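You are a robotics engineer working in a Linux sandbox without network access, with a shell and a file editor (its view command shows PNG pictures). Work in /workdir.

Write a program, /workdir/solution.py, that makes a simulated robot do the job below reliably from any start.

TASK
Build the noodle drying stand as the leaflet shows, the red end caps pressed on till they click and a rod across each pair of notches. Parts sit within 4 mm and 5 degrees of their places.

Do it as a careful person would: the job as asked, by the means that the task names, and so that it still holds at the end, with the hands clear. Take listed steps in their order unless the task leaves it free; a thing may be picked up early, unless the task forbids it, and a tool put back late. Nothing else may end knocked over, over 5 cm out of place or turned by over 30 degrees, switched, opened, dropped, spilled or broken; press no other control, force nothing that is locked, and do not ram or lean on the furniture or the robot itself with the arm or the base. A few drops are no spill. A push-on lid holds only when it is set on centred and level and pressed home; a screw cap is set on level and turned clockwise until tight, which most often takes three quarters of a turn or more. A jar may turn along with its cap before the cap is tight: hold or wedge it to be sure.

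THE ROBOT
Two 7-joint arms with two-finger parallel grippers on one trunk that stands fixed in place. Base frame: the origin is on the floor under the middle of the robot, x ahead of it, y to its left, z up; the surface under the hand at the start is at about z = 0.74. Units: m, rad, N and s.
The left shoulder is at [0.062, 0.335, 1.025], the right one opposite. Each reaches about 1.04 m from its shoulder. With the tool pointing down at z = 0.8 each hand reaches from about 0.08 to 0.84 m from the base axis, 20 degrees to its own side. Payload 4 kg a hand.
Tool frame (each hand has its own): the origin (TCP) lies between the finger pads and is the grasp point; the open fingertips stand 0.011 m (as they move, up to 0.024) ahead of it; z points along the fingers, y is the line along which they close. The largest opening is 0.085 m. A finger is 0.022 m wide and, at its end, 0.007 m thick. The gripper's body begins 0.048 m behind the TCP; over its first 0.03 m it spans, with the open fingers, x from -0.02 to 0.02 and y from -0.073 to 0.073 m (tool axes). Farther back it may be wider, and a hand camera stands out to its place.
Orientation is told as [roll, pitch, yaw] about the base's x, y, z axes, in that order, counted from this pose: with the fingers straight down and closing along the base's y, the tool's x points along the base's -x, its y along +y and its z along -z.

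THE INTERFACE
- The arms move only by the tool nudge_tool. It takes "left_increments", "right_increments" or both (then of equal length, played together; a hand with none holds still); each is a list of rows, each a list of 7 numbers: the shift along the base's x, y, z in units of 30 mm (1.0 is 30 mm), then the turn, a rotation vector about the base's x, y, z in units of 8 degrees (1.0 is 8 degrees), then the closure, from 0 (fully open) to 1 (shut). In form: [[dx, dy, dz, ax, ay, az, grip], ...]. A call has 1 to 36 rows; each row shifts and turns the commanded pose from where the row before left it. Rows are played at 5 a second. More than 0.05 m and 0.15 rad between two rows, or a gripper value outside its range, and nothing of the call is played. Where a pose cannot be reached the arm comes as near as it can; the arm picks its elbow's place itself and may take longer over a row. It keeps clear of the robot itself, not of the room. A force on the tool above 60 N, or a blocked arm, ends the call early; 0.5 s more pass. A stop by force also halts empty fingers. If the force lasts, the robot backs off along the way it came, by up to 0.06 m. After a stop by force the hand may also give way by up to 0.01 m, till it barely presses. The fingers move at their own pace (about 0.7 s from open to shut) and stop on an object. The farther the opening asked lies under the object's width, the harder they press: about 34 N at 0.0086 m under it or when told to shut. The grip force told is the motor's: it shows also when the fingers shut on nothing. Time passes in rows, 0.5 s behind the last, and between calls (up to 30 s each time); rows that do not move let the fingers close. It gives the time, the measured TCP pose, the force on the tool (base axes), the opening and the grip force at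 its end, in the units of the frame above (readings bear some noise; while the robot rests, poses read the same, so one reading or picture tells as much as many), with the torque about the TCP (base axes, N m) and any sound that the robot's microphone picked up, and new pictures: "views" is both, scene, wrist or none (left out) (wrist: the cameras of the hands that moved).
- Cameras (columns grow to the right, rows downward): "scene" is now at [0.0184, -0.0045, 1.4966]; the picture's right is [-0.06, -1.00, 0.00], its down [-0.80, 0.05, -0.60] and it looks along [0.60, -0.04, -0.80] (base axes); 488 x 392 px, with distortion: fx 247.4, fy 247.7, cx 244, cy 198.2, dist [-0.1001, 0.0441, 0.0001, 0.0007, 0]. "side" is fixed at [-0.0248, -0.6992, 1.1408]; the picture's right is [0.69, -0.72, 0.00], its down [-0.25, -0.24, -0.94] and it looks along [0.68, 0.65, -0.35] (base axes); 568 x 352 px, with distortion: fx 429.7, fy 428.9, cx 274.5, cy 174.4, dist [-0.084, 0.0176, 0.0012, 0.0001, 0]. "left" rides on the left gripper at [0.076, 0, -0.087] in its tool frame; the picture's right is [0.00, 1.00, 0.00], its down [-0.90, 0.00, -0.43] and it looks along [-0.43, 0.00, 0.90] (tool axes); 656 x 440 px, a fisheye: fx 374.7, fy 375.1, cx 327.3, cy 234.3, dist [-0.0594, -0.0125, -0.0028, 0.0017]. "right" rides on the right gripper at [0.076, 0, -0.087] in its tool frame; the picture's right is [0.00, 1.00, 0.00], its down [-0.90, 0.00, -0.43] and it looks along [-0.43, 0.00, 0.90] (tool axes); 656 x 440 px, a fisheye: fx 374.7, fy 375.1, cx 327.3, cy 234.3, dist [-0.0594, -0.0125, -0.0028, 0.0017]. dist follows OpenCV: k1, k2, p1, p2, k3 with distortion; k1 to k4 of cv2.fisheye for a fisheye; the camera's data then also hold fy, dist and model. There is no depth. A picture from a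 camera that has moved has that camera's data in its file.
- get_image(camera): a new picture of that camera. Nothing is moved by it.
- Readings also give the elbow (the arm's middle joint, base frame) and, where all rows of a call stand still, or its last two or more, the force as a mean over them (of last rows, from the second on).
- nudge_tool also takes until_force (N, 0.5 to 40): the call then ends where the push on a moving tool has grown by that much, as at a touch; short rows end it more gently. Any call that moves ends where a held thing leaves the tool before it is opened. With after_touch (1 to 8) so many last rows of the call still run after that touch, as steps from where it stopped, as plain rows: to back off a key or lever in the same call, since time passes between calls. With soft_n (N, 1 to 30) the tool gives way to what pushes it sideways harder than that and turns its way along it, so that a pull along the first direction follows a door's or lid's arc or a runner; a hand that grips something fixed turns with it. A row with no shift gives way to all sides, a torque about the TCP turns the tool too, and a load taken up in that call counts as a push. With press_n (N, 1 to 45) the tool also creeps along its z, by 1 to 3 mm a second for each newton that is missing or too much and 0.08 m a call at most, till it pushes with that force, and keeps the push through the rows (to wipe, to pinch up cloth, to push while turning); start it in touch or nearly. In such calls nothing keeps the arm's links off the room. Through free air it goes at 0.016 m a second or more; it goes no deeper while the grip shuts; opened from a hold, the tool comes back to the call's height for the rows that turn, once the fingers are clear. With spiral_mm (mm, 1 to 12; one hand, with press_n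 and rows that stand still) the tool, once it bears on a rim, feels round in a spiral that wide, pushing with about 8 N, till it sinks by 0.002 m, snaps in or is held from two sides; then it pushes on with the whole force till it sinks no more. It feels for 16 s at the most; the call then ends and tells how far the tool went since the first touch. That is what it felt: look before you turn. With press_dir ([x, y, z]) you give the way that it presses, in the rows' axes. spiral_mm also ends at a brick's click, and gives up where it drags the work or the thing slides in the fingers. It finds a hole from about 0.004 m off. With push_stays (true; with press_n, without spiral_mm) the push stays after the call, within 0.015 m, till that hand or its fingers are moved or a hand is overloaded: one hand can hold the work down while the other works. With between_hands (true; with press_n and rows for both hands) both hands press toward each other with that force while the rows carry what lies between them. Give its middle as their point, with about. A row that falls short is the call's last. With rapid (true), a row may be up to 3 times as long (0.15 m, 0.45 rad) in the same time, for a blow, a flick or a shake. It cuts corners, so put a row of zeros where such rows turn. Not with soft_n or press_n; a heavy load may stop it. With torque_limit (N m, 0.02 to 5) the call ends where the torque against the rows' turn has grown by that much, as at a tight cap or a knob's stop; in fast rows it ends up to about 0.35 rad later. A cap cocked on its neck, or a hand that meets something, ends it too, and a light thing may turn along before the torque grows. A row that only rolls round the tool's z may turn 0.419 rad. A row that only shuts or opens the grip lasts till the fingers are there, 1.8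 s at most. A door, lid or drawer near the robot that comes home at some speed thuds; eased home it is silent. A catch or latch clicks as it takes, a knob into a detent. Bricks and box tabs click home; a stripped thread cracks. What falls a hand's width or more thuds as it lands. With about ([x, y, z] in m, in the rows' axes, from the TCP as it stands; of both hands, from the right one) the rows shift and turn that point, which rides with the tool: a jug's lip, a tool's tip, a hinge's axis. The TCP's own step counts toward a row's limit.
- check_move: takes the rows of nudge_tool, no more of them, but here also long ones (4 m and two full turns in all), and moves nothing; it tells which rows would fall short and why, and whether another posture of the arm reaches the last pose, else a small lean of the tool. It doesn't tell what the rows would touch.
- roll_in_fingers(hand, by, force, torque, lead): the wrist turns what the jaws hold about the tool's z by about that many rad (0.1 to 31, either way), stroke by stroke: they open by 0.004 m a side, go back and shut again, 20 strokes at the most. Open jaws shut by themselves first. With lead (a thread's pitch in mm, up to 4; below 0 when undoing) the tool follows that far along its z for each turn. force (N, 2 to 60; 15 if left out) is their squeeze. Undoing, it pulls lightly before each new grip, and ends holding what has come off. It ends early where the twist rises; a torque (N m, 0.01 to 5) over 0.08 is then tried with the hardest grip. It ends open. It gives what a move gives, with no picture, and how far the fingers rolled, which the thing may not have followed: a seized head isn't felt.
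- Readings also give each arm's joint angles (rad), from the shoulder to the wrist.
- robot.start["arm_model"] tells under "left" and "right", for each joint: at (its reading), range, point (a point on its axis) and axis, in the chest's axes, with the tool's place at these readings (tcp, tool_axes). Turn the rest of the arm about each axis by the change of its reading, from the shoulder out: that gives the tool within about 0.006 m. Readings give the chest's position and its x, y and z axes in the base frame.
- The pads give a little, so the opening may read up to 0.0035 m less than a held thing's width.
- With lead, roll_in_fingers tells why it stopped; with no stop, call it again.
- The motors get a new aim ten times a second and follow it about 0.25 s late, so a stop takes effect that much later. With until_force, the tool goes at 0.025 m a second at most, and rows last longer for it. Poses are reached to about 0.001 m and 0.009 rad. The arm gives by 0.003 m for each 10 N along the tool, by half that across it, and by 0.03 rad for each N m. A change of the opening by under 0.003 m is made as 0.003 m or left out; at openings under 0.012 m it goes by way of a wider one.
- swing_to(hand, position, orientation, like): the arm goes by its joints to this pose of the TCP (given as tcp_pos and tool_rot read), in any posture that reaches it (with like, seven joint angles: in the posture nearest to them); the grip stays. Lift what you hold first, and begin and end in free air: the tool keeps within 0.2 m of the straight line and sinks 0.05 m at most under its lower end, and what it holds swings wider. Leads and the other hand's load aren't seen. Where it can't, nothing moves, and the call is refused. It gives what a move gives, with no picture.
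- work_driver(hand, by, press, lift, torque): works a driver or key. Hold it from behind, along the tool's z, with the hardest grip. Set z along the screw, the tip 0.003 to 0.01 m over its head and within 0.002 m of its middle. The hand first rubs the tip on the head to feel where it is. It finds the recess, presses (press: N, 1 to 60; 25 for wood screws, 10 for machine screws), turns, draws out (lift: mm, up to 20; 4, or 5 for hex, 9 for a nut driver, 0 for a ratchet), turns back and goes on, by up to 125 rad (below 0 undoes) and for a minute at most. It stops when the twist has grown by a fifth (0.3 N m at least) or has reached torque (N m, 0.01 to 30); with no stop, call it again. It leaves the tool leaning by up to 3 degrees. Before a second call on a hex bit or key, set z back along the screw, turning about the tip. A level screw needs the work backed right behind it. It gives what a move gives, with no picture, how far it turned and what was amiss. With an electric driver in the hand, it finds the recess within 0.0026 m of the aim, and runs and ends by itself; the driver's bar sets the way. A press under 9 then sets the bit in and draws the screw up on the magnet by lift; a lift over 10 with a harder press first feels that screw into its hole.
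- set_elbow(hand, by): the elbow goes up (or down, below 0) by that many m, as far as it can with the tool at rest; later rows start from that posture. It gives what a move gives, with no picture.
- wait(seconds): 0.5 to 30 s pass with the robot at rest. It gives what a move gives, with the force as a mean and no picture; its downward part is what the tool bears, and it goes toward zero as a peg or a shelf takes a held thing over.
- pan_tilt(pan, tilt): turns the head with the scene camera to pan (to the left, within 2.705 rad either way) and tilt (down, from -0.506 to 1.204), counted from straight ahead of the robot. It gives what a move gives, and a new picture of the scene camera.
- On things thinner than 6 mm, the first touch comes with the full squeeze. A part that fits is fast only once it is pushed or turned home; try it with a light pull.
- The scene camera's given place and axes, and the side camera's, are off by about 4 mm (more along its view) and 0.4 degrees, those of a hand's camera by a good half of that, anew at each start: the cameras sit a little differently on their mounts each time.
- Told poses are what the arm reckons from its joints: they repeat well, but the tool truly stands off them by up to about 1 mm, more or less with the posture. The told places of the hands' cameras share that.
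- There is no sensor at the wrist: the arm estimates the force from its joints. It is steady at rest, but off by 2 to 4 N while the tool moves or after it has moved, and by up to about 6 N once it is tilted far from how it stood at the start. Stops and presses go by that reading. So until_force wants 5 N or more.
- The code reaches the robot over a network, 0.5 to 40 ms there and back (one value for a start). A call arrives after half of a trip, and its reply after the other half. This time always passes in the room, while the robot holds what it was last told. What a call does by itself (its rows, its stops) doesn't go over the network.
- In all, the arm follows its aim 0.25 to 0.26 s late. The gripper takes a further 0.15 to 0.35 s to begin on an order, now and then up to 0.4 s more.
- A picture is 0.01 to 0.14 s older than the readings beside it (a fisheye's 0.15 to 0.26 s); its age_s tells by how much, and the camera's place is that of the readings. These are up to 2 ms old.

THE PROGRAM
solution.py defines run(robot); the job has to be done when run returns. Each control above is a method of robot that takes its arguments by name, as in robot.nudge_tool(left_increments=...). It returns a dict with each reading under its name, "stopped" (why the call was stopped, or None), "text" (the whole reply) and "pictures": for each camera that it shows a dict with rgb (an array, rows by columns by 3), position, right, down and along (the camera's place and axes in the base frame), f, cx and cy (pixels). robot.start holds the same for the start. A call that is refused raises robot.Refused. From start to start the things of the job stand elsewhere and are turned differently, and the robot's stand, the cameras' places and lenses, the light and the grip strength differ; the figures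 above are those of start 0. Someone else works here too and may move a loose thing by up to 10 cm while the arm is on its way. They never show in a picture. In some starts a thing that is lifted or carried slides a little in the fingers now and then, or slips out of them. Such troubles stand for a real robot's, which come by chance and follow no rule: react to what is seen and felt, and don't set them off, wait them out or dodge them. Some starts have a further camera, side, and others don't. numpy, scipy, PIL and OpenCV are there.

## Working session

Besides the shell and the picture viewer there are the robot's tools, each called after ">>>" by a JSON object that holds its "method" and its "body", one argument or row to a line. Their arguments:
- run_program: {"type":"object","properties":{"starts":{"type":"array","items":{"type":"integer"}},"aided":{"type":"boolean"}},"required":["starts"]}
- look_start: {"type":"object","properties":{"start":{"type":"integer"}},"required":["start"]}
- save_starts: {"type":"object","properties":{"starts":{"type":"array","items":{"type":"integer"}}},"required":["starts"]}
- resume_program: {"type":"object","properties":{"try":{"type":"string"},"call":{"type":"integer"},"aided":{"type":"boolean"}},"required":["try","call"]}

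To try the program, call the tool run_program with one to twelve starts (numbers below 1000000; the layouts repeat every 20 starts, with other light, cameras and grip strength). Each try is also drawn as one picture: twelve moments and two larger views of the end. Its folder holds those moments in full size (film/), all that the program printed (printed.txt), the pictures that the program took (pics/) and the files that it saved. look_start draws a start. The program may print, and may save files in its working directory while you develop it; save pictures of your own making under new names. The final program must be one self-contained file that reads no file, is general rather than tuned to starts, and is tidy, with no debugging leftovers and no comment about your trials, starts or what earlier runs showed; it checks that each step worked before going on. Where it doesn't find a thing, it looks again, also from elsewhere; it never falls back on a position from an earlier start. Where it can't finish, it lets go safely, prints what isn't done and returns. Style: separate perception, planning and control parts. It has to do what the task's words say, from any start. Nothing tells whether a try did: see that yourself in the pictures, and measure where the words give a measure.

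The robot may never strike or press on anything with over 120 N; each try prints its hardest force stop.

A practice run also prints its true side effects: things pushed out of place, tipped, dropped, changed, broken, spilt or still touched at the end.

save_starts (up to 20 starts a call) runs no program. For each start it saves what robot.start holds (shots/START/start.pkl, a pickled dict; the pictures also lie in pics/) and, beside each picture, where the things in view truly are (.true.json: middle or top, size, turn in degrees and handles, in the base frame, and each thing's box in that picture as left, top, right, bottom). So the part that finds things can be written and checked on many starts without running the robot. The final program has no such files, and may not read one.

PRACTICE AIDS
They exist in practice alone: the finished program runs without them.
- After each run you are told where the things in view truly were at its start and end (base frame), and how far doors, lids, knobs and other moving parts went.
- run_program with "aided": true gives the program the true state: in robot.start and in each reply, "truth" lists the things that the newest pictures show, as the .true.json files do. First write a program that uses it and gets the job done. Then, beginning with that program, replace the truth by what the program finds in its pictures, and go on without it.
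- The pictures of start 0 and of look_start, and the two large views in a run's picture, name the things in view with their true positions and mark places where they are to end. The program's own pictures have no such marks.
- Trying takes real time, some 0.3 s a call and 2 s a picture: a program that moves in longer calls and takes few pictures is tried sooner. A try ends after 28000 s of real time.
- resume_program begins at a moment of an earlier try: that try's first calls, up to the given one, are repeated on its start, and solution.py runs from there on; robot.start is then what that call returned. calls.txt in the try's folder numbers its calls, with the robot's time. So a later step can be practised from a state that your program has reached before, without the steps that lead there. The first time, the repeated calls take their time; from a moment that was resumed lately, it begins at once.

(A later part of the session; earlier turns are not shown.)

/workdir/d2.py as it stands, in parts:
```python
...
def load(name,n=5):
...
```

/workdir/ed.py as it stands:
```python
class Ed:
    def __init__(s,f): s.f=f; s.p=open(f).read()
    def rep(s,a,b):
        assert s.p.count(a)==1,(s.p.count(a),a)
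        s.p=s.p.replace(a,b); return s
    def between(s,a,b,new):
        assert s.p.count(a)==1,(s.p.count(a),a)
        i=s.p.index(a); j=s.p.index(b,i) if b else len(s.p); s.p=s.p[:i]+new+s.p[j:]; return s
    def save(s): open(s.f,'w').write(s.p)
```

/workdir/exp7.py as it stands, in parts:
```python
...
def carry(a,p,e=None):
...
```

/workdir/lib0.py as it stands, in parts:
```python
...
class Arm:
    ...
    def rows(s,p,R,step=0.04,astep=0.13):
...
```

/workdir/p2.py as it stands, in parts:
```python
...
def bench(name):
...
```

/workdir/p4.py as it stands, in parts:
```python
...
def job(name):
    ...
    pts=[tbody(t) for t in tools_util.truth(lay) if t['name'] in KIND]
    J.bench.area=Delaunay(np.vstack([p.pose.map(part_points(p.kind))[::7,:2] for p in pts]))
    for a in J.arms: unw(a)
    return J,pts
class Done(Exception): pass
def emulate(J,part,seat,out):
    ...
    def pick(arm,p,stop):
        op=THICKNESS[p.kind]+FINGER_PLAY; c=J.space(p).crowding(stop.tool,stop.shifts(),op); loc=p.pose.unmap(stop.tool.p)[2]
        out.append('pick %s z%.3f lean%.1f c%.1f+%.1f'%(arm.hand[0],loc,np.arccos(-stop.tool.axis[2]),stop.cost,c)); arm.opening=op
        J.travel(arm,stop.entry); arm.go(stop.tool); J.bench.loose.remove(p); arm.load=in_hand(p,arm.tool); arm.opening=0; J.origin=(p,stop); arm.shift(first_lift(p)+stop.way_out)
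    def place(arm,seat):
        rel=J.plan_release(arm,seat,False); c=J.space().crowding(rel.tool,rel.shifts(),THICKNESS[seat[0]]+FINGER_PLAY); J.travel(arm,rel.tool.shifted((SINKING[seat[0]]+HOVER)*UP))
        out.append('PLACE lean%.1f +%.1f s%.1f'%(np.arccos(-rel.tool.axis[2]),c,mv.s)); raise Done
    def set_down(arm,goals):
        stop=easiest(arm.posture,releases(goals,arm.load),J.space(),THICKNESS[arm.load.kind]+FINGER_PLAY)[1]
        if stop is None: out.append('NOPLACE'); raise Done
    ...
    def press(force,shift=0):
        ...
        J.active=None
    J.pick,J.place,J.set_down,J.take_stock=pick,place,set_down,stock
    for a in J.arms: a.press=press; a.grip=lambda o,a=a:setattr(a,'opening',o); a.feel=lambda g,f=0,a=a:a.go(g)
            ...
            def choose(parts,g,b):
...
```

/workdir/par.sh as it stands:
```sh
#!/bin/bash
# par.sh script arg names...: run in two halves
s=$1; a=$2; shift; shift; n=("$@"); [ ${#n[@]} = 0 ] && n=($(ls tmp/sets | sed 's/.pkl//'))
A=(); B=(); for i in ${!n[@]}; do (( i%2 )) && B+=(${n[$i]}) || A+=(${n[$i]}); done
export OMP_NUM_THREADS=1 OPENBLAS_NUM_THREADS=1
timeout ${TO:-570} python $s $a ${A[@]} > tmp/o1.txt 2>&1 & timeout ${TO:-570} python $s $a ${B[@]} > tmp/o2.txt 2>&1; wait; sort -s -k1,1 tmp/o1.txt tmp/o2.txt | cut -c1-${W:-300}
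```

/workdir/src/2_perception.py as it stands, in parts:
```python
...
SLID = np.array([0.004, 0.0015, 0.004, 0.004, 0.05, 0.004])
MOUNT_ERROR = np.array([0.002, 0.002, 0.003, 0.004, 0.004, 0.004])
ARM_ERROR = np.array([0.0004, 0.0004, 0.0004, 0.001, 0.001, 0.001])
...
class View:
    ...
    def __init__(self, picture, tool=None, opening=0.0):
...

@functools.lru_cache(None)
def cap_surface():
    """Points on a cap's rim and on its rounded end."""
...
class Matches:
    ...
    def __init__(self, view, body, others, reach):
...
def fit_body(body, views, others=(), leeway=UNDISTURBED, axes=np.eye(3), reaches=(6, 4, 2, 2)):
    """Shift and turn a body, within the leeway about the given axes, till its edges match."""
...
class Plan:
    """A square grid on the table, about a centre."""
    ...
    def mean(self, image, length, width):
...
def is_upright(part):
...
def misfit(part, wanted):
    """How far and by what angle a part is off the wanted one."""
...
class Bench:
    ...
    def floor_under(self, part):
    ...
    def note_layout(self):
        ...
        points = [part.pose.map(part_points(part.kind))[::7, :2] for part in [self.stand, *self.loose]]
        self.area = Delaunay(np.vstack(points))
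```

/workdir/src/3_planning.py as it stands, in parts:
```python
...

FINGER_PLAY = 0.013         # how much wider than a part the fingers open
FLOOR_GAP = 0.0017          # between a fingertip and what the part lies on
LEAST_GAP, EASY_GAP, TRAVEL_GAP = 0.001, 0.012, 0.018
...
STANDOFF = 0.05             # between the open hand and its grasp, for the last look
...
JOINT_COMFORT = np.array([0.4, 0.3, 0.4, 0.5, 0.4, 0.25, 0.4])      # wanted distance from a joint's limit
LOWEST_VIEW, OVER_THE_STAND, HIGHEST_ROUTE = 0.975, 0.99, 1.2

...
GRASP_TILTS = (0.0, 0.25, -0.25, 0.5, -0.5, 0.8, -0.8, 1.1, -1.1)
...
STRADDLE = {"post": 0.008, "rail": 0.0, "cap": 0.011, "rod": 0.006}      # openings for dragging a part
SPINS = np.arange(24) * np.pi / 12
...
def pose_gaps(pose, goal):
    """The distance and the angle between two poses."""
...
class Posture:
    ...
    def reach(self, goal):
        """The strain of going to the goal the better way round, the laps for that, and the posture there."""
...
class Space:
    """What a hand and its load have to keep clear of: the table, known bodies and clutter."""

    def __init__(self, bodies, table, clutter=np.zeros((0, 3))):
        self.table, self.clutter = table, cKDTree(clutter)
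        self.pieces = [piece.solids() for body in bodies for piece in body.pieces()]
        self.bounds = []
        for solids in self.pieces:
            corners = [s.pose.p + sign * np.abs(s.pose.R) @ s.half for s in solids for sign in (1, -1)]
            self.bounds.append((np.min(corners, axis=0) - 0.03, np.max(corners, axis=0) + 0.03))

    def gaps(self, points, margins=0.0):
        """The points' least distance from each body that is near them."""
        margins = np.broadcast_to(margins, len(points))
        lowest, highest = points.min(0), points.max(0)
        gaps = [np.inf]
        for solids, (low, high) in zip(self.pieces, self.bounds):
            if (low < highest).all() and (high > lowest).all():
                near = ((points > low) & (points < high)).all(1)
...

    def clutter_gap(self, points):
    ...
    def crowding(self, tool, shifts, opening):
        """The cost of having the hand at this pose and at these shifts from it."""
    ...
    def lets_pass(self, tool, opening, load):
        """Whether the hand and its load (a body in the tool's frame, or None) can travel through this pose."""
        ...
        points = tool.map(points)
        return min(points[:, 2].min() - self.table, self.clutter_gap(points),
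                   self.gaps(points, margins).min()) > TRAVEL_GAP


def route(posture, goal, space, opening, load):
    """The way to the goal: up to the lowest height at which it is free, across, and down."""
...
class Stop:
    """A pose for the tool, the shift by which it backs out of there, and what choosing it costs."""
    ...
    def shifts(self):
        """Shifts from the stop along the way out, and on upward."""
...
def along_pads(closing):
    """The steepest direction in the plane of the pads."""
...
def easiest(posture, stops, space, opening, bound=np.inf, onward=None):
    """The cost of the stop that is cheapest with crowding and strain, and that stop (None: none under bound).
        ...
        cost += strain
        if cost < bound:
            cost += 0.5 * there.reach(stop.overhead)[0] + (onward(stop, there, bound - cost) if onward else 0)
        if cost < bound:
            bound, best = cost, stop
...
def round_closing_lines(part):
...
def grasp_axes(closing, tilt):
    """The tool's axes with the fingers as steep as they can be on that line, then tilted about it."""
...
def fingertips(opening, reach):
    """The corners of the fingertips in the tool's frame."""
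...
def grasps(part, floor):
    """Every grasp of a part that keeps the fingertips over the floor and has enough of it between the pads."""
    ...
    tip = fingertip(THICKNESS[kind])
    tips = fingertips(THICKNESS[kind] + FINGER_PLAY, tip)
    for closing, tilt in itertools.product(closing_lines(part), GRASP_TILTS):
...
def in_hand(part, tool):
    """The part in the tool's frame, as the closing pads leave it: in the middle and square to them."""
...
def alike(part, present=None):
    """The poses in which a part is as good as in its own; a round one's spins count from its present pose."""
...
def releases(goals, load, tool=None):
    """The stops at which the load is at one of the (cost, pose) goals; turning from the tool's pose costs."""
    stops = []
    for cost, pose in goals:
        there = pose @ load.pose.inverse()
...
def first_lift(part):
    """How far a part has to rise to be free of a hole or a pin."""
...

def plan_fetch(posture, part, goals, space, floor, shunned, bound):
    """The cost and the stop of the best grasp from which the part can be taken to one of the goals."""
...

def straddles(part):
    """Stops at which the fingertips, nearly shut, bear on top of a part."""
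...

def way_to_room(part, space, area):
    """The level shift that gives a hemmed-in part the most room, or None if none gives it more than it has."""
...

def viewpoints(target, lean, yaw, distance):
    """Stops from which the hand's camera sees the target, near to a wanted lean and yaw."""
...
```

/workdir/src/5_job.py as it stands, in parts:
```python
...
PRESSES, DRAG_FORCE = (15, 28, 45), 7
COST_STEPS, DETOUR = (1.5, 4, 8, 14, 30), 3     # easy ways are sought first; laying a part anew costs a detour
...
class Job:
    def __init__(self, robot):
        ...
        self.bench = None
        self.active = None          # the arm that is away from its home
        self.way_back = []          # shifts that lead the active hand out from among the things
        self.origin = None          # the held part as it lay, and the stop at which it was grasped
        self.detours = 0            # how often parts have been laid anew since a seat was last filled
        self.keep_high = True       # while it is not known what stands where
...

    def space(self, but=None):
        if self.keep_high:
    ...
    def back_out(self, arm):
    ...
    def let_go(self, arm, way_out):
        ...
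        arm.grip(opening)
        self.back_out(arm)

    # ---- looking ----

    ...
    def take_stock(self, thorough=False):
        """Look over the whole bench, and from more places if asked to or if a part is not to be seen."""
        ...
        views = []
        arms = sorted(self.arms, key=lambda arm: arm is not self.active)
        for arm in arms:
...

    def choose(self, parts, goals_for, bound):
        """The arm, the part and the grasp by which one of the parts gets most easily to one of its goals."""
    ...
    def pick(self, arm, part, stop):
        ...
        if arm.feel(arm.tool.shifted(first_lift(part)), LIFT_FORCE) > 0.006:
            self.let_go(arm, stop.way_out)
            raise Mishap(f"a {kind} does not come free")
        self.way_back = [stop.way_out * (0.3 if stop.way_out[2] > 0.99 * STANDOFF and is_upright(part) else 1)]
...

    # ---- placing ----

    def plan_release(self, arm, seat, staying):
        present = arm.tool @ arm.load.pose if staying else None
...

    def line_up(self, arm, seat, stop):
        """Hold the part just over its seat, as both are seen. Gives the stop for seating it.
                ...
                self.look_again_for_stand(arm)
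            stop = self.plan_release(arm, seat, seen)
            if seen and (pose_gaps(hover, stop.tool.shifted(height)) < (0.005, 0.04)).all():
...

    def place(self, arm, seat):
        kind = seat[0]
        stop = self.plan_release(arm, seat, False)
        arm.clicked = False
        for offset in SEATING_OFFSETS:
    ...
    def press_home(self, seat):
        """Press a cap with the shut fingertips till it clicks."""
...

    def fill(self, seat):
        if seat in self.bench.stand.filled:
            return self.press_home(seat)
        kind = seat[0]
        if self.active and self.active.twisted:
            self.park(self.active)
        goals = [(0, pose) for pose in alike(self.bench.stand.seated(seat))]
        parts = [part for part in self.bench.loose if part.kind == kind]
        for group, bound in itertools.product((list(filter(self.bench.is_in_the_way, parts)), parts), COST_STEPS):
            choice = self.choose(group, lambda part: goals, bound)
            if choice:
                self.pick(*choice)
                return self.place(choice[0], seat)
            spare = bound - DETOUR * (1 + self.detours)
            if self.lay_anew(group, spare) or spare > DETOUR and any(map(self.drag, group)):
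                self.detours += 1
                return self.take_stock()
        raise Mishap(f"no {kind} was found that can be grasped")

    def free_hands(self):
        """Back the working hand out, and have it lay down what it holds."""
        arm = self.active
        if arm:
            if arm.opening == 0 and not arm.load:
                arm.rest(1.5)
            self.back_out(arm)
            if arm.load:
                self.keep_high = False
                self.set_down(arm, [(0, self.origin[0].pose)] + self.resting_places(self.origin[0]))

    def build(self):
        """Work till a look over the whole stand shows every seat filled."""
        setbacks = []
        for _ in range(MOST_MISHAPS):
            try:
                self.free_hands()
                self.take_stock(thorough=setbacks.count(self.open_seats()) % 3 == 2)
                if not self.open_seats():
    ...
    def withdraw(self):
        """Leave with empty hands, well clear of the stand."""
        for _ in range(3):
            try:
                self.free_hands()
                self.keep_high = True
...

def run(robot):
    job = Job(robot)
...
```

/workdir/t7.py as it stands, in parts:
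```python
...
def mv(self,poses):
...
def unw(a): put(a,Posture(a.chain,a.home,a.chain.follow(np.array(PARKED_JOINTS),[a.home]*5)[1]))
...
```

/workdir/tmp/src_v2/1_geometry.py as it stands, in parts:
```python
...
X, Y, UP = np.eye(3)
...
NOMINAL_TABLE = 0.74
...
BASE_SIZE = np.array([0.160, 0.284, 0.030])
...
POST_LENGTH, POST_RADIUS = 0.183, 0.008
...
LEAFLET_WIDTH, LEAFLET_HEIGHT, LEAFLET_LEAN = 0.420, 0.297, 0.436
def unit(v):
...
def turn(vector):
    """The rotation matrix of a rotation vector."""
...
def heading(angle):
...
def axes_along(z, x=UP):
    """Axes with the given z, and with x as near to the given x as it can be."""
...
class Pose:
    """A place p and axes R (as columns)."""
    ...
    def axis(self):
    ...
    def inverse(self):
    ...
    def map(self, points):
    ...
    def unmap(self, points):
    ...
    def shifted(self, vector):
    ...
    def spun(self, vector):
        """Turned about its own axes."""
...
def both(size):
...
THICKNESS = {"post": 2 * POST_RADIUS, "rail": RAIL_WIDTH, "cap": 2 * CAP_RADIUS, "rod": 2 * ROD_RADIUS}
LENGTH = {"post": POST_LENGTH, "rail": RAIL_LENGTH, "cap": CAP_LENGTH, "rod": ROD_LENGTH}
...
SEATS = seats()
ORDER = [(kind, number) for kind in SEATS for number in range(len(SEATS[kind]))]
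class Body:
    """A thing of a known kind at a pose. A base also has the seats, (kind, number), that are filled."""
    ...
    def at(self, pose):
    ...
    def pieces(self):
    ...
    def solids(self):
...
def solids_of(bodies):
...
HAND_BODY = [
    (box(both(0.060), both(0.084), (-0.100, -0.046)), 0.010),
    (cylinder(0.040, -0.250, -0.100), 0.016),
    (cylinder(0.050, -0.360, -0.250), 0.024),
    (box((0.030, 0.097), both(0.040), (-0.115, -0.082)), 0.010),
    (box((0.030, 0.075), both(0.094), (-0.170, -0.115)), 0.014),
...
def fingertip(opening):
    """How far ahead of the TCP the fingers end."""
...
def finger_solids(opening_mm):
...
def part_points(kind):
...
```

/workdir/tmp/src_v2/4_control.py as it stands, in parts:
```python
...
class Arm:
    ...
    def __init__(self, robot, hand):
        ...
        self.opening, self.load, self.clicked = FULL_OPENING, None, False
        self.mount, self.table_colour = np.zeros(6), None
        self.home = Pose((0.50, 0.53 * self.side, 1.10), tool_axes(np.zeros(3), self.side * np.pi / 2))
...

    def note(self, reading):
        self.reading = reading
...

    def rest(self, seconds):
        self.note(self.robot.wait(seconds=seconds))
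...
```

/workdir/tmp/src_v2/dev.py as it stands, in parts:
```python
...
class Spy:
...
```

```bash
cd /workdir; python - <<'E'
from ed import Ed
e=Ed('src/1_geometry.py')
e.rep('''@functools.lru_cache(None)
def hand_points''','''SOLIDS["hand"] = [solid for solid, _ in HAND_BODY + finger_solids(30)]


@functools.lru_cache(None)
def hand_points''')
e.save()
e=Ed('src/2_perception.py')
e.rep('''MOUNT_ERROR =''','''HELD_OUT = np.array([0.003, 0.003, 0.001, 0.015, 0.015, 0.02])
MOUNT_ERROR =''')
e.save()

e=Ed('src/3_planning.py')
e.rep('''FINGER_PLAY = 0.013         # how much wider than a part the fingers open
''','''OPENING = {kind: width + 0.013 for kind, width in THICKNESS.items()}       # of the fingers around a part
''')
e.rep('''LOWEST_VIEW, OVER''','''MEETING_PLACE = np.array([0.46, 0, 1.08])       # where one hand passes a part to the other
LOWEST_VIEW, OVER''')
e.rep("fingertips(THICKNESS[kind] + FINGER_PLAY, tip)","fingertips(OPENING[kind], tip)")
e.rep('''    def __init__(self, bodies, table, clutter=np.zeros((0, 3))):''','''    def __init__(self, bodies, table=-np.inf, clutter=np.zeros((0, 3))):''')
e.between('def plan_fetch(','def straddles(','''def plan_release(posture, load, goals, space, bound=np.inf, staying=False):
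    """The cost and the stop of the easiest way to hold the load at one of the goals."""
    stops = releases(goals, load, posture.tool if staying else None)
    return easiest(posture, stops, space, OPENING[load.kind], bound)


def plan_fetch(posture, part, space, floor, shunned, bound, carry):
    """The cost and the stop of the best grasp of a part. carry(posture, load, bound) tells the cost of the rest."""
    opening, itself = OPENING[part.kind], Space([part])
    points = part.pose.map(part_points(part.kind)) + first_lift(part)

    def onward(stop, there, bound):
        hand, margins = hand_points(millimetres(opening))
        way = [*np.outer(np.linspace(0, 1, 8), stop.way_out), *stop.way_out + np.outer(np.arange(10), 0.018 * UP)]
        if (itself.gaps(stop.tool.map(hand), margins).min() < 0.002
                or space.gaps(np.vstack([points + shift for shift in way])).min() < -0.0015):
            return np.inf
        return carry(there, in_hand(part, stop.tool), bound)

    stops = list(grasps(part, floor))
    for stop in stops:
        stop.cost += 2 * sum((pose_gaps(stop.tool, pose) < (0.02, 0.2)).all() for pose in shunned)
    return easiest(posture, stops, space, opening, bound, onward)


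@functools.lru_cache(None)
def seating_grasps(kind):
    """(cost, tool pose in the part's frame) of the grasps with which a part is seated straight from above."""
    seated = Body(kind, SEATS[kind][0])
    stops = [stop for stop in grasps(seated, -np.inf) if stop.tool.axis[2] < -0.999 and stop.cost < 1.5]
    spins = SPINS[::3] if kind == "rod" else (0,)
    return [(stop.cost, seated.pose.spun(spin * UP).inverse() @ stop.tool) for stop in stops for spin in spins]


def second_grasps(load):
    """(cost, tool pose in the holding hand's frame) of the seating grasps that are left for the other hand."""
    space, options = Space([Body("hand", Pose()), load]), []
    for cost, grasp in seating_grasps(load.kind):
        tool = load.pose @ grasp
        if tool.axis[2] < 0.6:
            options.append((cost + space.crowding(tool, np.outer((-0.03, -0.06), tool.axis), OPENING[load.kind]), tool))
    return sorted((option for option in options if option[0] < np.inf), key=lambda option: option[0])


def plan_handover(giver, taker, side, load, goals, space):
    """The stops at which the hand on that side holds its load out and the other takes it, bound for the goals."""
    opening, answers = OPENING[load.kind], {}
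    for (cost, grasp), forward, dip, roll in itertools.product(
            second_grasps(load)[:12], (0, 0.4, 0.8), (0, 0.4, 0.8), SPINS[::2]):
        axes = axes_along(np.cos(dip) * heading(side * (forward - np.pi / 2)) - np.sin(dip) * UP) @ turn(roll * UP)
        tool = Pose(MEETING_PLACE - axes @ load.pose.p, axes)
        take = tool @ grasp
        if (take.axis * (1, side, -1) > (-0.4, -0.1, -0.1)).all():
            answer = Stop(take, cost, -2 * STANDOFF * take.axis)
            answers[Stop(tool, answer.cost, -1.5 * STANDOFF * tool.axis)] = answer

    def onward(offer, _, bound):
        part, answer = load.at(offer.tool @ load.pose), answers[offer]
        strain, _, there = taker.reach(answer.tool)
        cost = (strain + space.crowding(answer.tool, answer.shifts(), opening)
                + Space([Body("hand", offer.tool), part]).crowding(answer.entry, answer.shifts()[-3:] - answer.way_out, opening))
        if cost >= bound or not space.lets_pass(offer.tool, opening, load):
            return np.inf
        return cost + plan_release(there, in_hand(part, answer.tool), goals, space, bound - cost)[0]

    offer = easiest(giver, answers, space, opening, np.inf, onward)[1]
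    return offer, answers.get(offer)


def resting_places(part, space, area):
    """(cost, pose) of free places in the area near a part, at which it can be laid down to be grasped anew.

    A cap had best stand; if it has to lie, then with its closed end towards the nearer arm.
    """
    def free(points, gap):
        inside = (area.find_simplex(points[:, :2]) >= 0).all()
        return inside and min(space.gaps(points).min(), space.clutter_gap(points)) > gap

    kind = part.kind
    grid = Plan(part.pose.p, 0.5, 0.025).points(space.table + THICKNESS[kind] / 2).reshape(-1, 3)
    spots = [spot for spot in grid[np.argsort(np.linalg.norm(grid - part.pose.p, axis=1))] if free(spot[None], 0.029)]
    ways = [(0, axes_along(UP, heading(spin))) for spin in SPINS[::3] if kind in ("cap", "post")]
    wanted = heading(np.sign(part.pose.p[1]) * 2.1)
    for spin, roll in itertools.product(SPINS[::3], (0,) if kind == "rail" else (0, np.pi)):
        cost = 5 - 2 * heading(spin) @ wanted if kind == "cap" else 0
        ways.append((cost, axes_along(heading(spin)) @ turn(roll * UP)))
    goals = []
    for cost, R in ways:
        poses = (Pose((*spot[:2], space.table - (part_points(kind) @ R[2]).min()), R) for spot in spots)
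        roomy = (pose for pose in poses if free(pose.map(part_points(kind)), 0.018))
        goals += [(cost + 250 * drop, pose.shifted(drop * UP))
                  for pose in itertools.islice(roomy, 0, 13, 6) for drop in (0, 0.002, 0.004)]
    return goals


''')
e.between('def way_to_room(','def viewpoints(','''def ways_to_room(part, space, floor, area):
    """The level shifts after which a part is clearly easier to grasp than it is, the best first."""
    points, opening = part.pose.map(part_points(part.kind)), OPENING[part.kind]
    stops = sorted(grasps(part, floor), key=lambda stop: stop.cost)

    def awkwardness(shift, bound):
        for stop in itertools.takewhile(lambda stop: stop.cost < bound, stops):
            bound = min(bound, stop.cost + space.crowding(stop.tool.shifted(shift), stop.shifts(), opening))
        return bound

    ways, bound = [], min(awkwardness(0 * UP, 8) - 1, 3)
    for spin, distance in itertools.product(SPINS, (0.03, 0.055, 0.08, 0.11)):
        shift = distance * heading(spin)
        swept = np.vstack([points + t * shift for t in np.linspace(0.1, 1, 10)])
        if (space.gaps(swept).min() > -0.0015 and space.clutter_gap(swept) > 0.5 * min(space.clutter_gap(points), 0.008)
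                and (area.find_simplex(points[:, :2] + shift[:2]) >= 0).mean() > 0.6):
            cost = awkwardness(shift, bound)
            ways += [(cost + 10 * distance, shift)] * (cost < bound)
    return [shift for _, shift in sorted(ways, key=lambda way: way[0])]


''')
e.save()

e=Ed('src/4_control.py')
e.rep('''        self.mount, self.table_colour''','''        self.away = False           # from its home
        self.way_back = []          # shifts that lead the hand out from among the things
        self.mount, self.table_colour''')
e.rep('''    def note(self''','''    def bodies(self):
        """The hand and its load, as the other hand has to mind them."""
        bodies = [Body("hand", Pose()), self.load] if self.away else []
        return [body.at(self.tool @ body.pose) for body in bodies if body]

    def note(self''')
e.rep('''    def rest(self''','''    def back_out(self):
        while self.way_back:
            self.shift(self.way_back.pop(0))

    def let_go(self, way_out):
        opening, self.load, self.way_back = OPENING[self.load.kind], None, [way_out]
        self.grip(opening)
        self.back_out()

    def rest(self''')
e.save()

e=Ed('src/5_job.py')
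e.between('''        self.active = None          #''','''        self.detours''','''        self.origin = None          # the held part as it lay
''')
e.between('''    def space(self''','''    # ---- looking''','''    def other(self, arm):
        return self.arms[arm is self.arms[0]]

    def space(self, but=None, more=()):
        if self.keep_high:
            return Space([*(self.bench.bodies() if self.bench else ()), *more], NOMINAL_TABLE + POST_LENGTH)
        return Space([*self.bench.bodies(but), *more], self.bench.table, np.vstack([self.bench.clutter, *self.bumps]))

    def travel(self, arm, goal, alone=True):
        """Take a hand to the goal; if it is to be alone there, the other hand goes home first."""
        other = self.other(arm)
        if alone and other.away:
            self.park(other)
        way = route(arm.posture, goal, self.space(more=other.bodies()), arm.opening, arm.load)
        if way is None:
            raise Mishap("no free way was found")
        arm.away = True
        arm.move(way)

    def park(self, arm):
        self.travel(arm, arm.home, alone=False)
        if arm.twisted and not arm.load:
            arm.unwind()
        arm.away = False

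''')
e.rep("key=lambda arm: arm is not self.active)","key=lambda arm: not arm.away)")
e.between('''    def choose(self''','''    # ---- placing''','''    def choose(self, parts, carry, bound):
        """The arm, the part and the grasp that are easiest. carry(part, posture, load, bound) costs what follows."""
        pairs = list(itertools.product(self.arms, parts if bound > 0 else ()))
        pairs.sort(key=lambda pair: np.linalg.norm(pair[1].pose.p - pair[0].home.p))
        choice = None
        for arm, part in pairs:
            change = 0.7 * (not arm.away) + 6 * max(-arm.side * part.pose.p[1] - 0.05, 0)
            cost, stop = plan_fetch(arm.posture, part, self.space(part), self.bench.floor_under(part),
                                    self.shunned, bound - change, functools.partial(carry, part))
            if stop:
                bound, choice = cost + change - 0.3, (arm, part, stop)
        return choice

    def carry_to(self, goals_for):
        """The costing, for choose, of carrying a part to one of its goals."""
        goals_for, space = functools.lru_cache(None)(goals_for), functools.lru_cache(None)(self.space)
        return lambda part, posture, load, bound: plan_release(posture, load, goals_for(part), space(part), bound)[0]

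    def grasp(self, arm, part, stop, holder=None):
        """Look at the part from close by and close the fingers on it. Gives the part as it was seen."""
        kind, others = part.kind, self.bench.bodies(part) + (holder.bodies()[:1] if holder else [])
        arm.grip(OPENING[kind])
        self.travel(arm, stop.entry, alone=not holder)
        near = STANDOFF * unit(stop.way_out)
        arm.way_back = [stop.way_out - near]
        if np.linalg.norm(arm.way_back[0]) > 0.001:
            arm.go(stop.tool.shifted(near))
        fit = fit_body(part, [arm.look()], solids_of(others), *(HELD_OUT, stop.tool.R) if holder else ())
        if not fit.good or misfit(fit.body, part)[0] > 0.008:
            self.bench.phantoms.append(part)
            raise Mishap(f"a {kind} is not where it was")
        self.shunned.append(stop.tool)
        grasp = fit.pose @ part.pose.inverse() @ stop.tool
        arm.go(grasp.shifted(0.6 * near))
        arm.way_back = [stop.way_out]
        if arm.feel(grasp) > 0.003:
            self.bumps.append(arm.tool.map(fingertips(arm.opening, fingertip(arm.opening) + 0.003)))
            raise Mishap(f"the fingers met something on their way to a {kind}")
        arm.grip(0.0)
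        if not -0.0045 < arm.width - THICKNESS[kind] < 0.003:
            arm.grip(OPENING[kind])
            raise Mishap(f"the fingers did not close on a {kind}")
        arm.load = in_hand(fit.body, arm.tool)
        return fit.body

    def pick(self, arm, part, stop):
        """Grasp a part and lift it free."""
        self.origin = self.grasp(arm, part, stop)
        self.bench.loose.remove(part)
        if arm.feel(arm.tool.shifted(first_lift(part)), LIFT_FORCE) > 0.006:
            arm.let_go(stop.way_out)
            raise Mishap(f"a {part.kind} does not come free")
        arm.way_back = [stop.way_out * (0.3 if stop.way_out[2] > 0.99 * STANDOFF and is_upright(part) else 1)]
        arm.back_out()
        self.shunned.pop()

    def hand_over(self, giver, goals):
        """Pass the held part to the other hand, which takes it as it has to sit. Gives that hand's arm."""
        taker = self.other(giver)
        offer, take = plan_handover(giver.posture, taker.posture, giver.side, giver.load, goals, self.space())
        if offer is None:
            raise Mishap(f"a {giver.load.kind} cannot be passed on as it is held")
        self.travel(giver, offer.tool)
        self.grasp(taker, giver.load.at(offer.tool @ giver.load.pose), take, giver)
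        taker.way_back = []
        giver.let_go(offer.way_out)
        return taker

    def set_down(self, arm, goals):
        """Lay the held part down at one of the goals."""
        _, stop = plan_release(arm.posture, arm.load, goals, self.space())
        if stop is None:
            raise Mishap(f"no place was found to lay a {arm.load.kind} down")
        self.travel(arm, stop.tool.shifted(0.035 * UP))
        arm.way_back = [0.035 * UP]
        arm.feel(stop.tool.shifted(-0.001 * UP))
        arm.let_go(stop.way_out)

    def resting_places(self, part):
        return resting_places(part, self.space(part), self.bench.area)

    def lay_anew(self, parts, bound):
        """Lay one of the parts down where it can be grasped better. Tells whether that was tried."""
        choice = self.choose(parts, self.carry_to(self.resting_places), bound)
        if choice:
            goals = self.resting_places(choice[1])
            self.pick(*choice)
            self.set_down(choice[0], goals)
        return bool(choice)

    def plan_touch(self, stops, space, opening):
        """The arm and the stop with which one of the stops is reached most easily."""
        plans = [(*easiest(arm.posture, stops, space, opening), arm) for arm in self.arms]
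        _, stop, arm = min(plans, key=lambda plan: plan[0] + 2 * (not plan[2].away))
        return arm, stop

    def drag(self, part):
        """Slide a part under the fingertips to where there is room to grasp it. Tells whether that was tried."""
        space, opening = self.space(part), STRADDLE[part.kind]
        holds = [stop for stop in straddles(part) if space.crowding(stop.tool, stop.shifts(), opening) < np.inf]
        for shift in ways_to_room(part, space, self.bench.floor_under(part), self.bench.area)[:8] if holds else ():
            stops = [stop for stop in holds
                     if space.crowding(stop.tool, [shift / 2, shift, *shift + stop.shifts()], opening) < np.inf]
            arm, stop = self.plan_touch(stops, space, opening)
            if stop:
                arm.grip(opening)
                self.travel(arm, stop.entry)
                arm.go(stop.tool.shifted(0.2 * stop.way_out))
                arm.way_back = [stop.way_out]
                arm.feel(stop.tool.shifted(-0.1 * stop.way_out))
                arm.press(DRAG_FORCE, shift)
                arm.back_out()
                return True
        return False

''')
e.between('''    def plan_release(self''','''    def line_up(''','''    def goals(self, seats, present=None):
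        """(cost, pose) of the ways to fill one of the seats; any but the first costs a little."""
        return [(float(seat != seats[0]), pose)
                for seat in seats for pose in alike(self.bench.stand.seated(seat), present)]

    def plan_seating(self, arm, seats, staying=False):
        """The seat and the stop for the held part; if it is staying, the hand should not turn without need."""
        goals = self.goals(seats, arm.tool @ arm.load.pose if staying else None)
        _, stop = plan_release(arm.posture, arm.load, goals, self.space(), staying=staying)
        if stop is None:
            raise Mishap(f"the {arm.load.kind} cannot be brought to its seat as it is held")
        place = (stop.tool @ arm.load.pose).p
        return min(seats, key=lambda seat: np.linalg.norm(self.bench.stand.seated(seat).pose.p - place)), stop

''')
e.rep("            stop = self.plan_release(arm, seat, seen)","            _, stop = self.plan_seating(arm, [seat], seen)")
e.rep('''    def place(self, arm, seat):
        kind = seat[0]
        stop = self.plan_release(arm, seat, False)
''','''    def place(self, arm, seats):
        """Put the held part into one of the seats."""
        kind = arm.load.kind
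        seat, stop = self.plan_seating(arm, seats)
''')
e.rep("        self.let_go(arm, stop.way_out)\n        if arm.clicked","        arm.let_go(stop.way_out)\n        if arm.clicked")
e.between('''    def fill(self''','''    def build(''','''    def fill(self, seat):
        """Take the next step for this seat or a like one, by the easiest way that the parts allow."""
        if seat in self.bench.stand.filled:
            return self.press_home(seat)
        for arm in self.arms:
            if arm.away and arm.twisted:
                self.park(arm)
        kind = seat[0]
        seats = [seat for seat in ORDER if seat[0] == kind and seat not in self.bench.stand.filled]
        parts = [part for part in self.bench.loose if part.kind == kind]
        goals = self.goals(seats)
        for group, bound in itertools.product((list(filter(self.bench.is_in_the_way, parts)), parts), COST_STEPS):
            choice = self.choose(group, self.carry_to(lambda part: goals), bound)
            if choice:
                self.pick(*choice)
                return self.place(choice[0], seats)
            choice = kind != "cap" and self.choose(group, cost_of_passing, bound - DETOUR)
            if choice:
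                self.pick(*choice)
                return self.place(self.hand_over(choice[0], goals), seats)
            spare = bound - DETOUR * (1 + self.detours)
            if kind == "cap" and self.lay_anew(group, spare) or spare > DETOUR and any(map(self.drag, group)):
                self.detours += 1
                return self.take_stock()
        raise Mishap(f"no {kind} was found that can be grasped")

    def free_hands(self):
        """Back the hands out, and have them lay down what they hold."""
        for arm in sorted(self.arms, key=lambda arm: bool(arm.load)):
            if arm.opening == 0 and not arm.load:
                arm.rest(1.5)
            arm.back_out()
            if arm.load:
                self.keep_high = False
                self.set_down(arm, [(-1, self.origin.pose)] + self.resting_places(self.origin))

''')
e.between('''        for _ in range(3):
            try:
                self.free_hands()''','''def run(''','''        for attempt in range(5):
            try:
                for arm in self.arms:
                    if arm.load and attempt > 1:
                        arm.feel(arm.tool.shifted(-0.3 * UP))
                        arm.let_go(STANDOFF * UP)
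                self.free_hands()
                self.keep_high = True
                for arm in self.arms:
                    self.park(arm)
                return
            except Mishap as mishap:
                print(f"On withdrawing: {mishap}.")


''')
e.p=e.p.replace('self.way_back','arm.way_back').replace('self.back_out(arm)','arm.back_out()')
e.save()
e=Ed('src/3_planning.py')
e.rep('''def plan_handover(''','''def cost_of_passing(part, posture, load, bound):
    """The costing, for a grasp, of the other hand's taking the part over."""
    return min((cost for cost, _ in second_grasps(load)), default=np.inf) - 1


def plan_handover(''')
e.save()
E
grep -n "FINGER_PLAY\|self.active" src/[1-5]*.py
python - <<'E'
import re
s=open('/workdir/p4.py').read()
s=s.replace("THICKNESS[p.kind]+FINGER_PLAY","OPENING[p.kind]").replace("THICKNESS[seat[0]]+FINGER_PLAY","OPENING[seat[0]]").replace("THICKNESS[arm.load.kind]+FINGER_PLAY","OPENING[arm.load.kind]")
s=s.replace("def place(arm,seat):\n        rel=J.plan_release(arm,seat,False)","def place(arm,seats):\n        seat,rel=J.plan_seating(arm,seats)").replace("'PLACE lean","'PLACE%d lean").replace("%(np.arccos(-rel.tool.axis[2]),c,mv.s)","%(seat[1],np.arccos(-rel.tool.axis[2]),c,mv.s)")
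s=s.replace("        for a in J.arms: unw(a)\n        J.active=None","        for a in J.arms: unw(a); a.away=False")
s=s.replace("    J.pick,J.place","""    def grasp(arm,p,stop,holder):
        s1=mv.s; arm.opening=OPENING[p.kind]; J.travel(arm,stop.entry,alone=False); arm.go(stop.tool); arm.load=in_hand(p,arm.tool); arm.opening=0
        out.append('pass %s s%.1f -> %s s%.1f z%.3f'%(np.round(holder.tool.axis,1).tolist(),s1,np.round(arm.tool.axis,1).tolist(),mv.s,p.pose.unmap(stop.tool.p)[2]))
    J.grasp=grasp
    J.pick,J.place""")
open('/workdir/p4.py','w').write(s)
E
W=290 ./par.sh p4.py x d300b:0 d302b:0 d302b:1 d302b:12 d304a:13 d304a:15 d306c:1 d306c:9 d306c:14 d309b:0 d309b:9 d309b:13 d313c:6 d313c:8 d317b:0 d317b:11 n100_2:0 n6_14:12 d300b:8 d300b:5
```

```text
                           ~~~~~~~^^^^^^^^^^^^^^
                           ~~~~~~~^^^^^^^^^^^^^^
                     ~~~~~~^^^^^^
                     ~~~~~~^^^^^^
                    ~~~~~~~^^^^^^^^^^^^^^^^^^^^^^^^^^^^^^^^^^^^^^^^^^^^
                    ~~~~~~~^^^^^^^^^^^^^^^^^^^^^^^^^^^^^^^^^^^^^^^^^^^^
    J.choose=choose; J.fill(seat)
    J.choose=choose; J.fill(seat)
    if ':' in name: runcase(name.split(':')[0],int(name.split(':')[1])); continue
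    if ':' in name: runcase(name.split(':')[0],int(name.split(':')[1])); continue
    out=[]; t=time.time(); emulate(J,p,seat,out); l=B.stand.pose.unmap(p.pose.p)
    out=[]; t=time.time(); emulate(J,p,seat,out); l=B.stand.pose.unmap(p.pose.p)
  File "/workdir/p4.py", line 62, in <module>
  File "/workdir/p4.py", line 58, in runcase
  File "/workdir/p4.py", line 43, in emulate
  File "<string>", line 2155, in fill
  File "<string>", line 2012, in drag
  File "<string>", line 1621, in ways_to_room
  File "/workdir/p4.py", line 62, in <module>
  File "/workdir/p4.py", line 58, in runcase
  File "/workdir/p4.py", line 43, in emulate
  File "<string>", line 2155, in fill
  File "<string>", line 2012, in drag
  File "<string>", line 1621, in ways_to_room
Traceback (most recent call last):
Traceback (most recent call last):
TypeError: can't multiply sequence by non-int of type 'numpy.bool'
TypeError: can't multiply sequence by non-int of type 'numpy.bool'
d300b 0 rail [-0.211, 0.064, -0.004] up0.0 6s pick r z-0.000 lean0.0 c0.1+0.0 | pass [0.0, 0.7, -0.7] s0.0 -> [0.0, -0.7, -0.7] s0.0 z0.072 | PLACE1 lean0.0 +0.0 s0.0
```

```bash
cd /workdir; python - <<'E'
from ed import Ed
e=Ed('src/3_planning.py')
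e.rep('''            ways += [(cost + 10 * distance, shift)] * (cost < bound)
''','''            if cost < bound:
                ways.append((cost + 10 * distance, shift))
''')
e.save()
E
W=330 ./par.sh p4.py x d302b:0 d302b:1 d302b:12 d304a:13 d304a:15 d306c:1 d306c:9 d306c:14 d309b:0 d309b:9 d309b:13 d313c:6 d313c:8 d317b:0 d317b:11 n100_2:0 n6_14:12 d300b:8 d300b:5
```

```text
<string>:1720: UserWarning: Gimbal lock detected. Setting third angle to zero since it is not possible to uniquely determine all angles.
<string>:1833: UserWarning: Gimbal lock detected. Setting third angle to zero since it is not possible to uniquely determine all angles.
d300b 5 rod [0.014, 0.016, 0.021] up0.0 8s FAIL NONE
d300b 8 cap [-0.101, 0.088, -0.005] up0.0 5s drag [-0.06, 0.0] | pick l z0.000 lean0.0 c0.0+0.1 | PLACE0 lean1.6 +0.6 s0.0
d302b 0 rail [-0.139, -0.045, -0.007] up1.0 5s drag [0.02, 0.03] | pick r z0.000 lean0.0 c0.1+0.5 | PLACE1 lean0.0 +0.0 s0.0
d302b 12 post [0.02, -0.177, 0.013] up0.2 5s pick r z-0.002 lean0.5 c2.1+0.0 | PLACE2 lean0.8 +0.0 s0.0
d302b 1 rail [-0.179, -0.016, -0.007] up1.0 4s drag [0.0, 0.11] | pick l z0.040 lean0.3 c0.9+0.0 | PLACE0 lean0.2 +0.0 s0.0
d304a 15 post [0.021, 0.201, 0.02] up-0.1 8s pick l z-0.002 lean0.8 c3.0+0.1 | PLACE0 lean0.8 +0.0 s0.0
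d304a 13 post [-0.066, -0.125, 0.023] up0.0 8s pick r z-0.031 lean0.8 c3.4+0.0 | PLACE1 lean0.8 +0.0 s0.0
d306c 9 cap [-0.018, -0.16, -0.004] up-1.0 26s drag [0.01, -0.03] | pick r z-0.015 lean0.8 c2.1+1.8 | lay [0.42, -0.32] up-0.0 lean0.8 | drag [-0.02, -0.02] | pick r z-0.000 lean0.0 c0.0+0.0 | PLACE2 lean1.6 +0.6 s0.1
d306c 1 rail [-0.052, -0.028, 0.025] up-1.0 8s FAIL NONE
d306c 14 post [0.088, -0.145, -0.007] up0.0 2s pick r z-0.050 lean0.5 c2.2+0.7 | pass [-0.0, 0.9, -0.4] s0.0 -> [0.0, -0.8, -0.6] s0.0 z0.062 | PLACE0 lean0.0 +0.0 s0.0
d309b 0 rail [-0.162, -0.009, -0.004] up-0.0 2s pick r z0.072 lean0.0 c1.3+0.4 | pass [0.3, 0.6, -0.7] s0.0 -> [-0.3, -0.7, -0.7] s0.0 z-0.000 | PLACE0 lean0.0 +0.0 s0.0
d309b 13 post [0.04, 0.208, 0.005] up-0.2 8s pick l z0.042 lean0.3 c0.8+0.5 | PLACE0 lean1.5 +0.0 s0.3
d309b 9 cap [0.075, -0.208, -0.004] up-1.0 19s pick r z-0.018 lean0.5 c2.3+1.4 | lay [0.61, -0.25] up-0.0 lean1.1 | pick r z-0.000 lean0.3 c0.1+1.2 | PLACE3 lean1.6 +0.6 s0.0
d313c 8 cap [0.077, -0.156, -0.004] up0.0 3s drag [-0.1, -0.05] | pick r z0.000 lean0.0 c0.0+0.0 | PLACE2 lean1.6 +0.6 s0.0
d313c 6 cap [-0.084, -0.204, -0.004] up-0.0 3s pick r z-0.000 lean0.0 c0.0+0.0 | PLACE2 lean1.6 +0.6 s0.1
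d317b 11 post [0.06, -0.066, 0.023] up0.0 6s drag [-0.03, -0.05] | pick r z0.048 lean0.5 c1.0+3.8 | PLACE1 lean1.1 +0.0 s0.0
d317b 0 rail [-0.17, -0.043, -0.004] up-0.0 5s pick r z0.045 lean0.5 c1.3+0.3 | pass [0.3, 0.6, -0.7] s0.0 -> [-0.3, -0.7, -0.7] s0.0 z-0.000 | PLACE0 lean0.0 +0.0 s0.4
n100_2 0 rail [-0.155, 0.041, -0.005] up-1.0 5s pick r z0.000 lean0.0 c0.1+0.0 | pass [-0.0, 1.0, -0.0] s0.0 -> [-0.0, -1.0, 0.0] s0.0 z0.036 | PLACE1 lean0.0 +0.0 s0.0
n6_14 12 post [0.093, -0.049, -0.007] up0.0 5s FAIL no post was found th
```

```bash
cd /workdir; python - <<'E'
from ed import Ed
e=Ed('src/2_perception.py')
e.rep('''        self.area = Delaunay(np.vstack(points))''','''        if self.leaflet:
            points.append(self.leaflet.pose.map(np.outer(both(LEAFLET_WIDTH), Y))[:, :2])
        self.area = Delaunay(np.vstack(points))''')
e.save()
e=Ed('p4.py')
e.rep("[::7,:2] for p in pts]))","[::7,:2] for p in pts]+[J.bench.leaflet.pose.map(np.outer(both(LEAFLET_WIDTH), Y))[:, :2]]))")
e.save()
E
cat > p5.py <<'E'
import sys; args=sys.argv[1:]; sys.argv=['','lib']; exec(open('p4.py').read())
for a in args:
    name,i=a.split(':'); J,_=job(name); B=J.bench; p=B.loose[int(i)]; sp=J.space(p); fl=B.floor_under(p)
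    print(a,B.stand.filled,'leaflet',np.round(B.stand.pose.unmap(B.leaflet.pose.p),3),'axis',np.round(p.pose.axis@B.stand.pose.R,2))
    S=sorted(grasps(p,fl),key=lambda s:s.cost); rows=[(s.cost+sp.crowding(s.tool,s.shifts(),OPENING[p.kind]),s) for s in S]; rows=sorted([r for r in rows if r[0]<np.inf],key=lambda r:r[0])
    print(len(S),len(rows))
    for c,s in rows[:10]: print('  %.1f'%c,tl(s.tool),'z%.3f'%p.pose.unmap(s.tool.p)[2],'reach',[round(x.posture.reach(s.tool)[0],1) for x in J.arms],'pass %.1f'%cost_of_passing(p,None,in_hand(p,s.tool),0))
    H=[s for s in straddles(p) if sp.crowding(s.tool,s.shifts(),STRADDLE[p.kind])<np.inf]; print('holds',len(H),[np.round(w[:2],2).tolist() for w in ways_to_room(p,sp,fl,B.area)[:6]])
E
python p5.py d317b:11 n6_14:12 d300b:5
```

```text
d317b:11 (('post', 0), ('post', 2), ('post', 3)) leaflet [ 0.115 -0.003 -0.014] axis [0.36 0.93 0.  ]
300 32
  4.7 [0.546, -0.192, 0.797] lean [-0.23, 0.09] yaw -1.9 z0.018 reach [np.float64(0.2), np.float64(0.0)] pass 0.1
  5.1 [0.547, -0.19, 0.797] lean [-0.23, 0.09] yaw -1.9 z0.020 reach [np.float64(0.2), np.float64(0.0)] pass 0.2
  5.6 [0.547, -0.19, 0.797] lean [-0.47, 0.18] yaw 1.2 z0.020 reach [np.float64(0.0), np.float64(0.2)] pass 0.2
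  5.6 [0.547, -0.19, 0.797] lean [-0.47, 0.18] yaw -1.9 z0.020 reach [np.float64(0.2), np.float64(0.0)] pass inf
  5.6 [0.536, -0.218, 0.797] lean [-0.47, 0.18] yaw -1.9 z-0.010 reach [np.float64(0.2), np.float64(0.0)] pass 0.0
  6.0 [0.538, -0.214, 0.797] lean [-0.47, 0.18] yaw -1.9 z-0.006 reach [np.float64(0.2), np.float64(0.0)] pass 0.1
  6.5 [0.548, -0.186, 0.797] lean [-0.47, 0.18] yaw 1.2 z0.024 reach [np.float64(0.0), np.float64(0.2)] pass 0.8
  6.6 [0.547, -0.19, 0.797] lean [-0.47, 0.18] yaw 1.2 z0.020 reach [np.float64(0.0), np.float64(0.2)] pass 0.2
  6.6 [0.548, -0.186, 0.797] lean [-0.47, 0.18] yaw -1.9 z0.024 reach [np.float64(0.2), np.float64(0.0)] pass inf
  6.6 [0.536, -0.218, 0.797] lean [-0.47, 0.18] yaw -1.9 z-0.010 reach [np.float64(0.2), np.float64(0.0)] pass 0.0
holds 35 [[-0.03, -0.05], [-0.06, -0.1], [-0.06, -0.06], [-0.04, -0.07], [-0.08, -0.08], [-0.04, -0.04]]
n6_14:12 (('post', 0), ('post', 1), ('post', 3)) leaflet [ 0.112  0.022 -0.015] axis [0.06 1.   0.  ]
300 0
holds 0 [[-0.0, -0.11]]
d300b:5 (('post', 0), ('post', 1), ('post', 2), ('post', 3), ('rail', 0)) leaflet [ 0.119  0.008 -0.014] axis [0.82 0.58 0.  ]
480 44
  4.8 [0.575, -0.097, 0.797] lean [0.26, -0.43] yaw 0.6 z-0.020 reach [np.float64(0.1), np.float64(0.1)] pass 0.1
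  5.0 [0.569, -0.1, 0.797] lean [0.13, -0.21] yaw 0.6 z-0.026 reach [np.float64(0.1), np.float64(0.1)] pass -0.3
  5.2 [0.561, -0.105, 0.797] lean [0.13, -0.21] yaw 0.6 z-0.036 reach [np.float64(0.1), np.float64(0.1)] pass -0.4
  5.2 [0.574, -0.098, 0.797] lean [0.26, -0.43] yaw 0.6 z-0.021 reach [np.float64(0.1), np.float64(0.1)] pass 0.0
  5.2 [0.566, -0.102, 0.797] lean [0.26, -0.43] yaw 0.6 z-0.030 reach [np.float64(0.1), np.float64(0.1)] pass -0.3
  5.3 [0.569, -0.1, 0.797] lean [0.13, -0.21] yaw 0.6 z-0.027 reach [np.float64(0.1), np.float64(0.1)] pass -0.4
  5.3 [0.517, -0.133, 0.795] lean [0.0, -0.0] yaw 0.6 z-0.088 reach [np.float64(0.1), np.float64(0.1)] pass -0.4
  5.6 [0.56, -0.106, 0.797] lean [0.13, -0.21] yaw 0.6 z-0.037 reach [np.float64(0.1), np.float64(0.1)] pass -0.4
  5.6 [0.565, -0.103, 0.797] lean [0.26, -0.43] yaw 0.6 z-0.031 reach [np.float64(0.1), np.float64(0.1)] pass -0.4
  5.6 [0.558, -0.107, 0.797] lean [0.26, -0.43] yaw 0.6 z-0.040 reach [np.float64(0.1), np.float64(0.1)] pass -0.4
holds 55 [[-0.11, -0.03], [-0.06, 0.0], [-0.08, 0.0], [-0.08, -0.02], [-0.1, -0.05], [-0.08, -0.08]]
```

```bash
cd /workdir; python - <<'E'
from ed import Ed
e=Ed('src/3_planning.py')
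e.between('''    """What a hand and its load have to keep clear of''','''    def gaps(''','''    """What a hand and its load have to keep clear of: the table, known bodies and clutter.

    The hand may come as close to the base's top as to the table.
    """

    def __init__(self, bodies, table=-np.inf, clutter=np.zeros((0, 3))):
        self.table, self.clutter = table, cKDTree(clutter)
        self.pieces, self.bounds = [], []
        for piece in (piece for body in bodies for piece in body.pieces()):
            self.pieces.append(piece.solids())
            corners = [s.pose.p + sign * np.abs(s.pose.R) @ s.half for s in piece.solids() for sign in (1, -1)]
            low, high = np.min(corners, axis=0) - 0.03, np.max(corners, axis=0) + 0.03
            if piece.kind == "base":
                high[2] = piece.pose.p[2] + BASE_SIZE[2] / 2 + LEAST_GAP
            self.bounds.append((low, high))

''')
e.rep('''        return min(points[:, 2].min() - self.table, self.clutter_gap(points),
                   self.gaps(points, margins).min()) > TRAVEL_GAP''','''        height = points[:, 2].min() - max(self.table, NOMINAL_TABLE + BASE_SIZE[2])
        return min(height, self.clutter_gap(points), self.gaps(points, margins).min()) > TRAVEL_GAP''')
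e.between('''    stops = []
    for closing, tilt in itertools.product(round_closing''','''def ways_to_room''','''    lying = not is_upright(part)
    lines = [(0, line) for line in round_closing_lines(part)] + [(2, s * part.pose.axis) for s in (1, -1) if lying]
    stops = []
    for (cost, closing), tilt in itertools.product(lines, GRASP_TILTS):
        axes, up = grasp_axes(closing, tilt), along_pads(closing)
        heights = tips @ axes.T @ up
        bearing = axes @ tips[heights < heights.min() + 0.002].mean(0)
        for place in (0, 0.2, -0.2, 0.35, -0.35) if lying else (0,):
            top = part.pose.map(place * LENGTH[part.kind] * UP) + 0.45 * THICKNESS[part.kind] * up
            for way_out in (0.04 * up, 0.01 * up - 0.15 * axes[:, 2])[:1 + (abs(tilt) > 0.4)]:
                stops.append(Stop(Pose(top - bearing, axes), cost + 5 * abs(place), way_out))
    return stops


''')
e.save()
e=Ed('src/5_job.py')
e.rep('''                arm.go(stop.tool.shifted(0.2 * stop.way_out))
                arm.way_back = [stop.way_out]
                arm.feel(stop.tool.shifted(-0.1 * stop.way_out))
''','''                arm.way_back = [0.008 * UP, stop.way_out]
                arm.go(stop.tool.shifted(0.008 * UP))
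                arm.feel(stop.tool.shifted(-0.004 * UP))
''')
e.save()
E
W=330 ./par.sh p4.py x d300b:5 d300b:6 d302b:7 d317b:7 d304a:13 d304a:15 d317b:11 n6_14:12 d309b:15 d311c:3 2>&1 | grep -v Gimbal
```

```text
d300b 5 rod [0.014, 0.016, 0.021] up0.0 24s drag [-0.11, -0.03] | pick l z-0.020 lean0.6 c2.0+0.0 | PLACE2 lean0.5 +0.0 s0.0
d300b 6 rod [-0.043, 0.062, 0.021] up-0.0 13s drag [-0.11, 0.0] | pick l z-0.004 lean0.5 c1.9+0.0 | PLACE0 lean0.5 +0.0 s0.0
d302b 7 rod [-0.017, 0.032, 0.019] up0.0 11s FAIL NONE
d304a 13 post [-0.066, -0.125, 0.023] up0.0 3s pick r z0.050 lean0.8 c1.8+0.0 | PLACE0 lean0.8 +0.0 s0.0
d304a 15 post [0.021, 0.201, 0.02] up-0.1 8s pick l z-0.002 lean0.8 c3.0+0.1 | PLACE0 lean0.8 +0.0 s0.0
d309b 15 post [-0.057, 0.106, 0.022] up0.0 7s pick l z0.048 lean0.5 c1.0+0.1 | PLACE0 lean1.1 +0.0 s0.0
d311c 3 rod [-0.023, 0.116, 0.021] up0.0 3s pick l z0.092 lean0.3 c2.5+1.2 | PLACE0 lean0.6 +1.4 s0.0
d317b 11 post [0.06, -0.066, 0.023] up0.0 17s FAIL no post was found th
d317b 7 rod [0.017, 0.002, 0.028] up-0.1 60s drag [-0.11, 0.03] | pick l z0.000 lean0.8 c3.1+0.0 | PLACE0 lean0.8 +0.1 s0.0
n6_14 12 post [0.093, -0.049, -0.007] up0.0 41s drag [-0.0, -0.11] | pick r z-0.078 lean0.0 c1.7+0.2 | FAIL a post cannot be pas
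```

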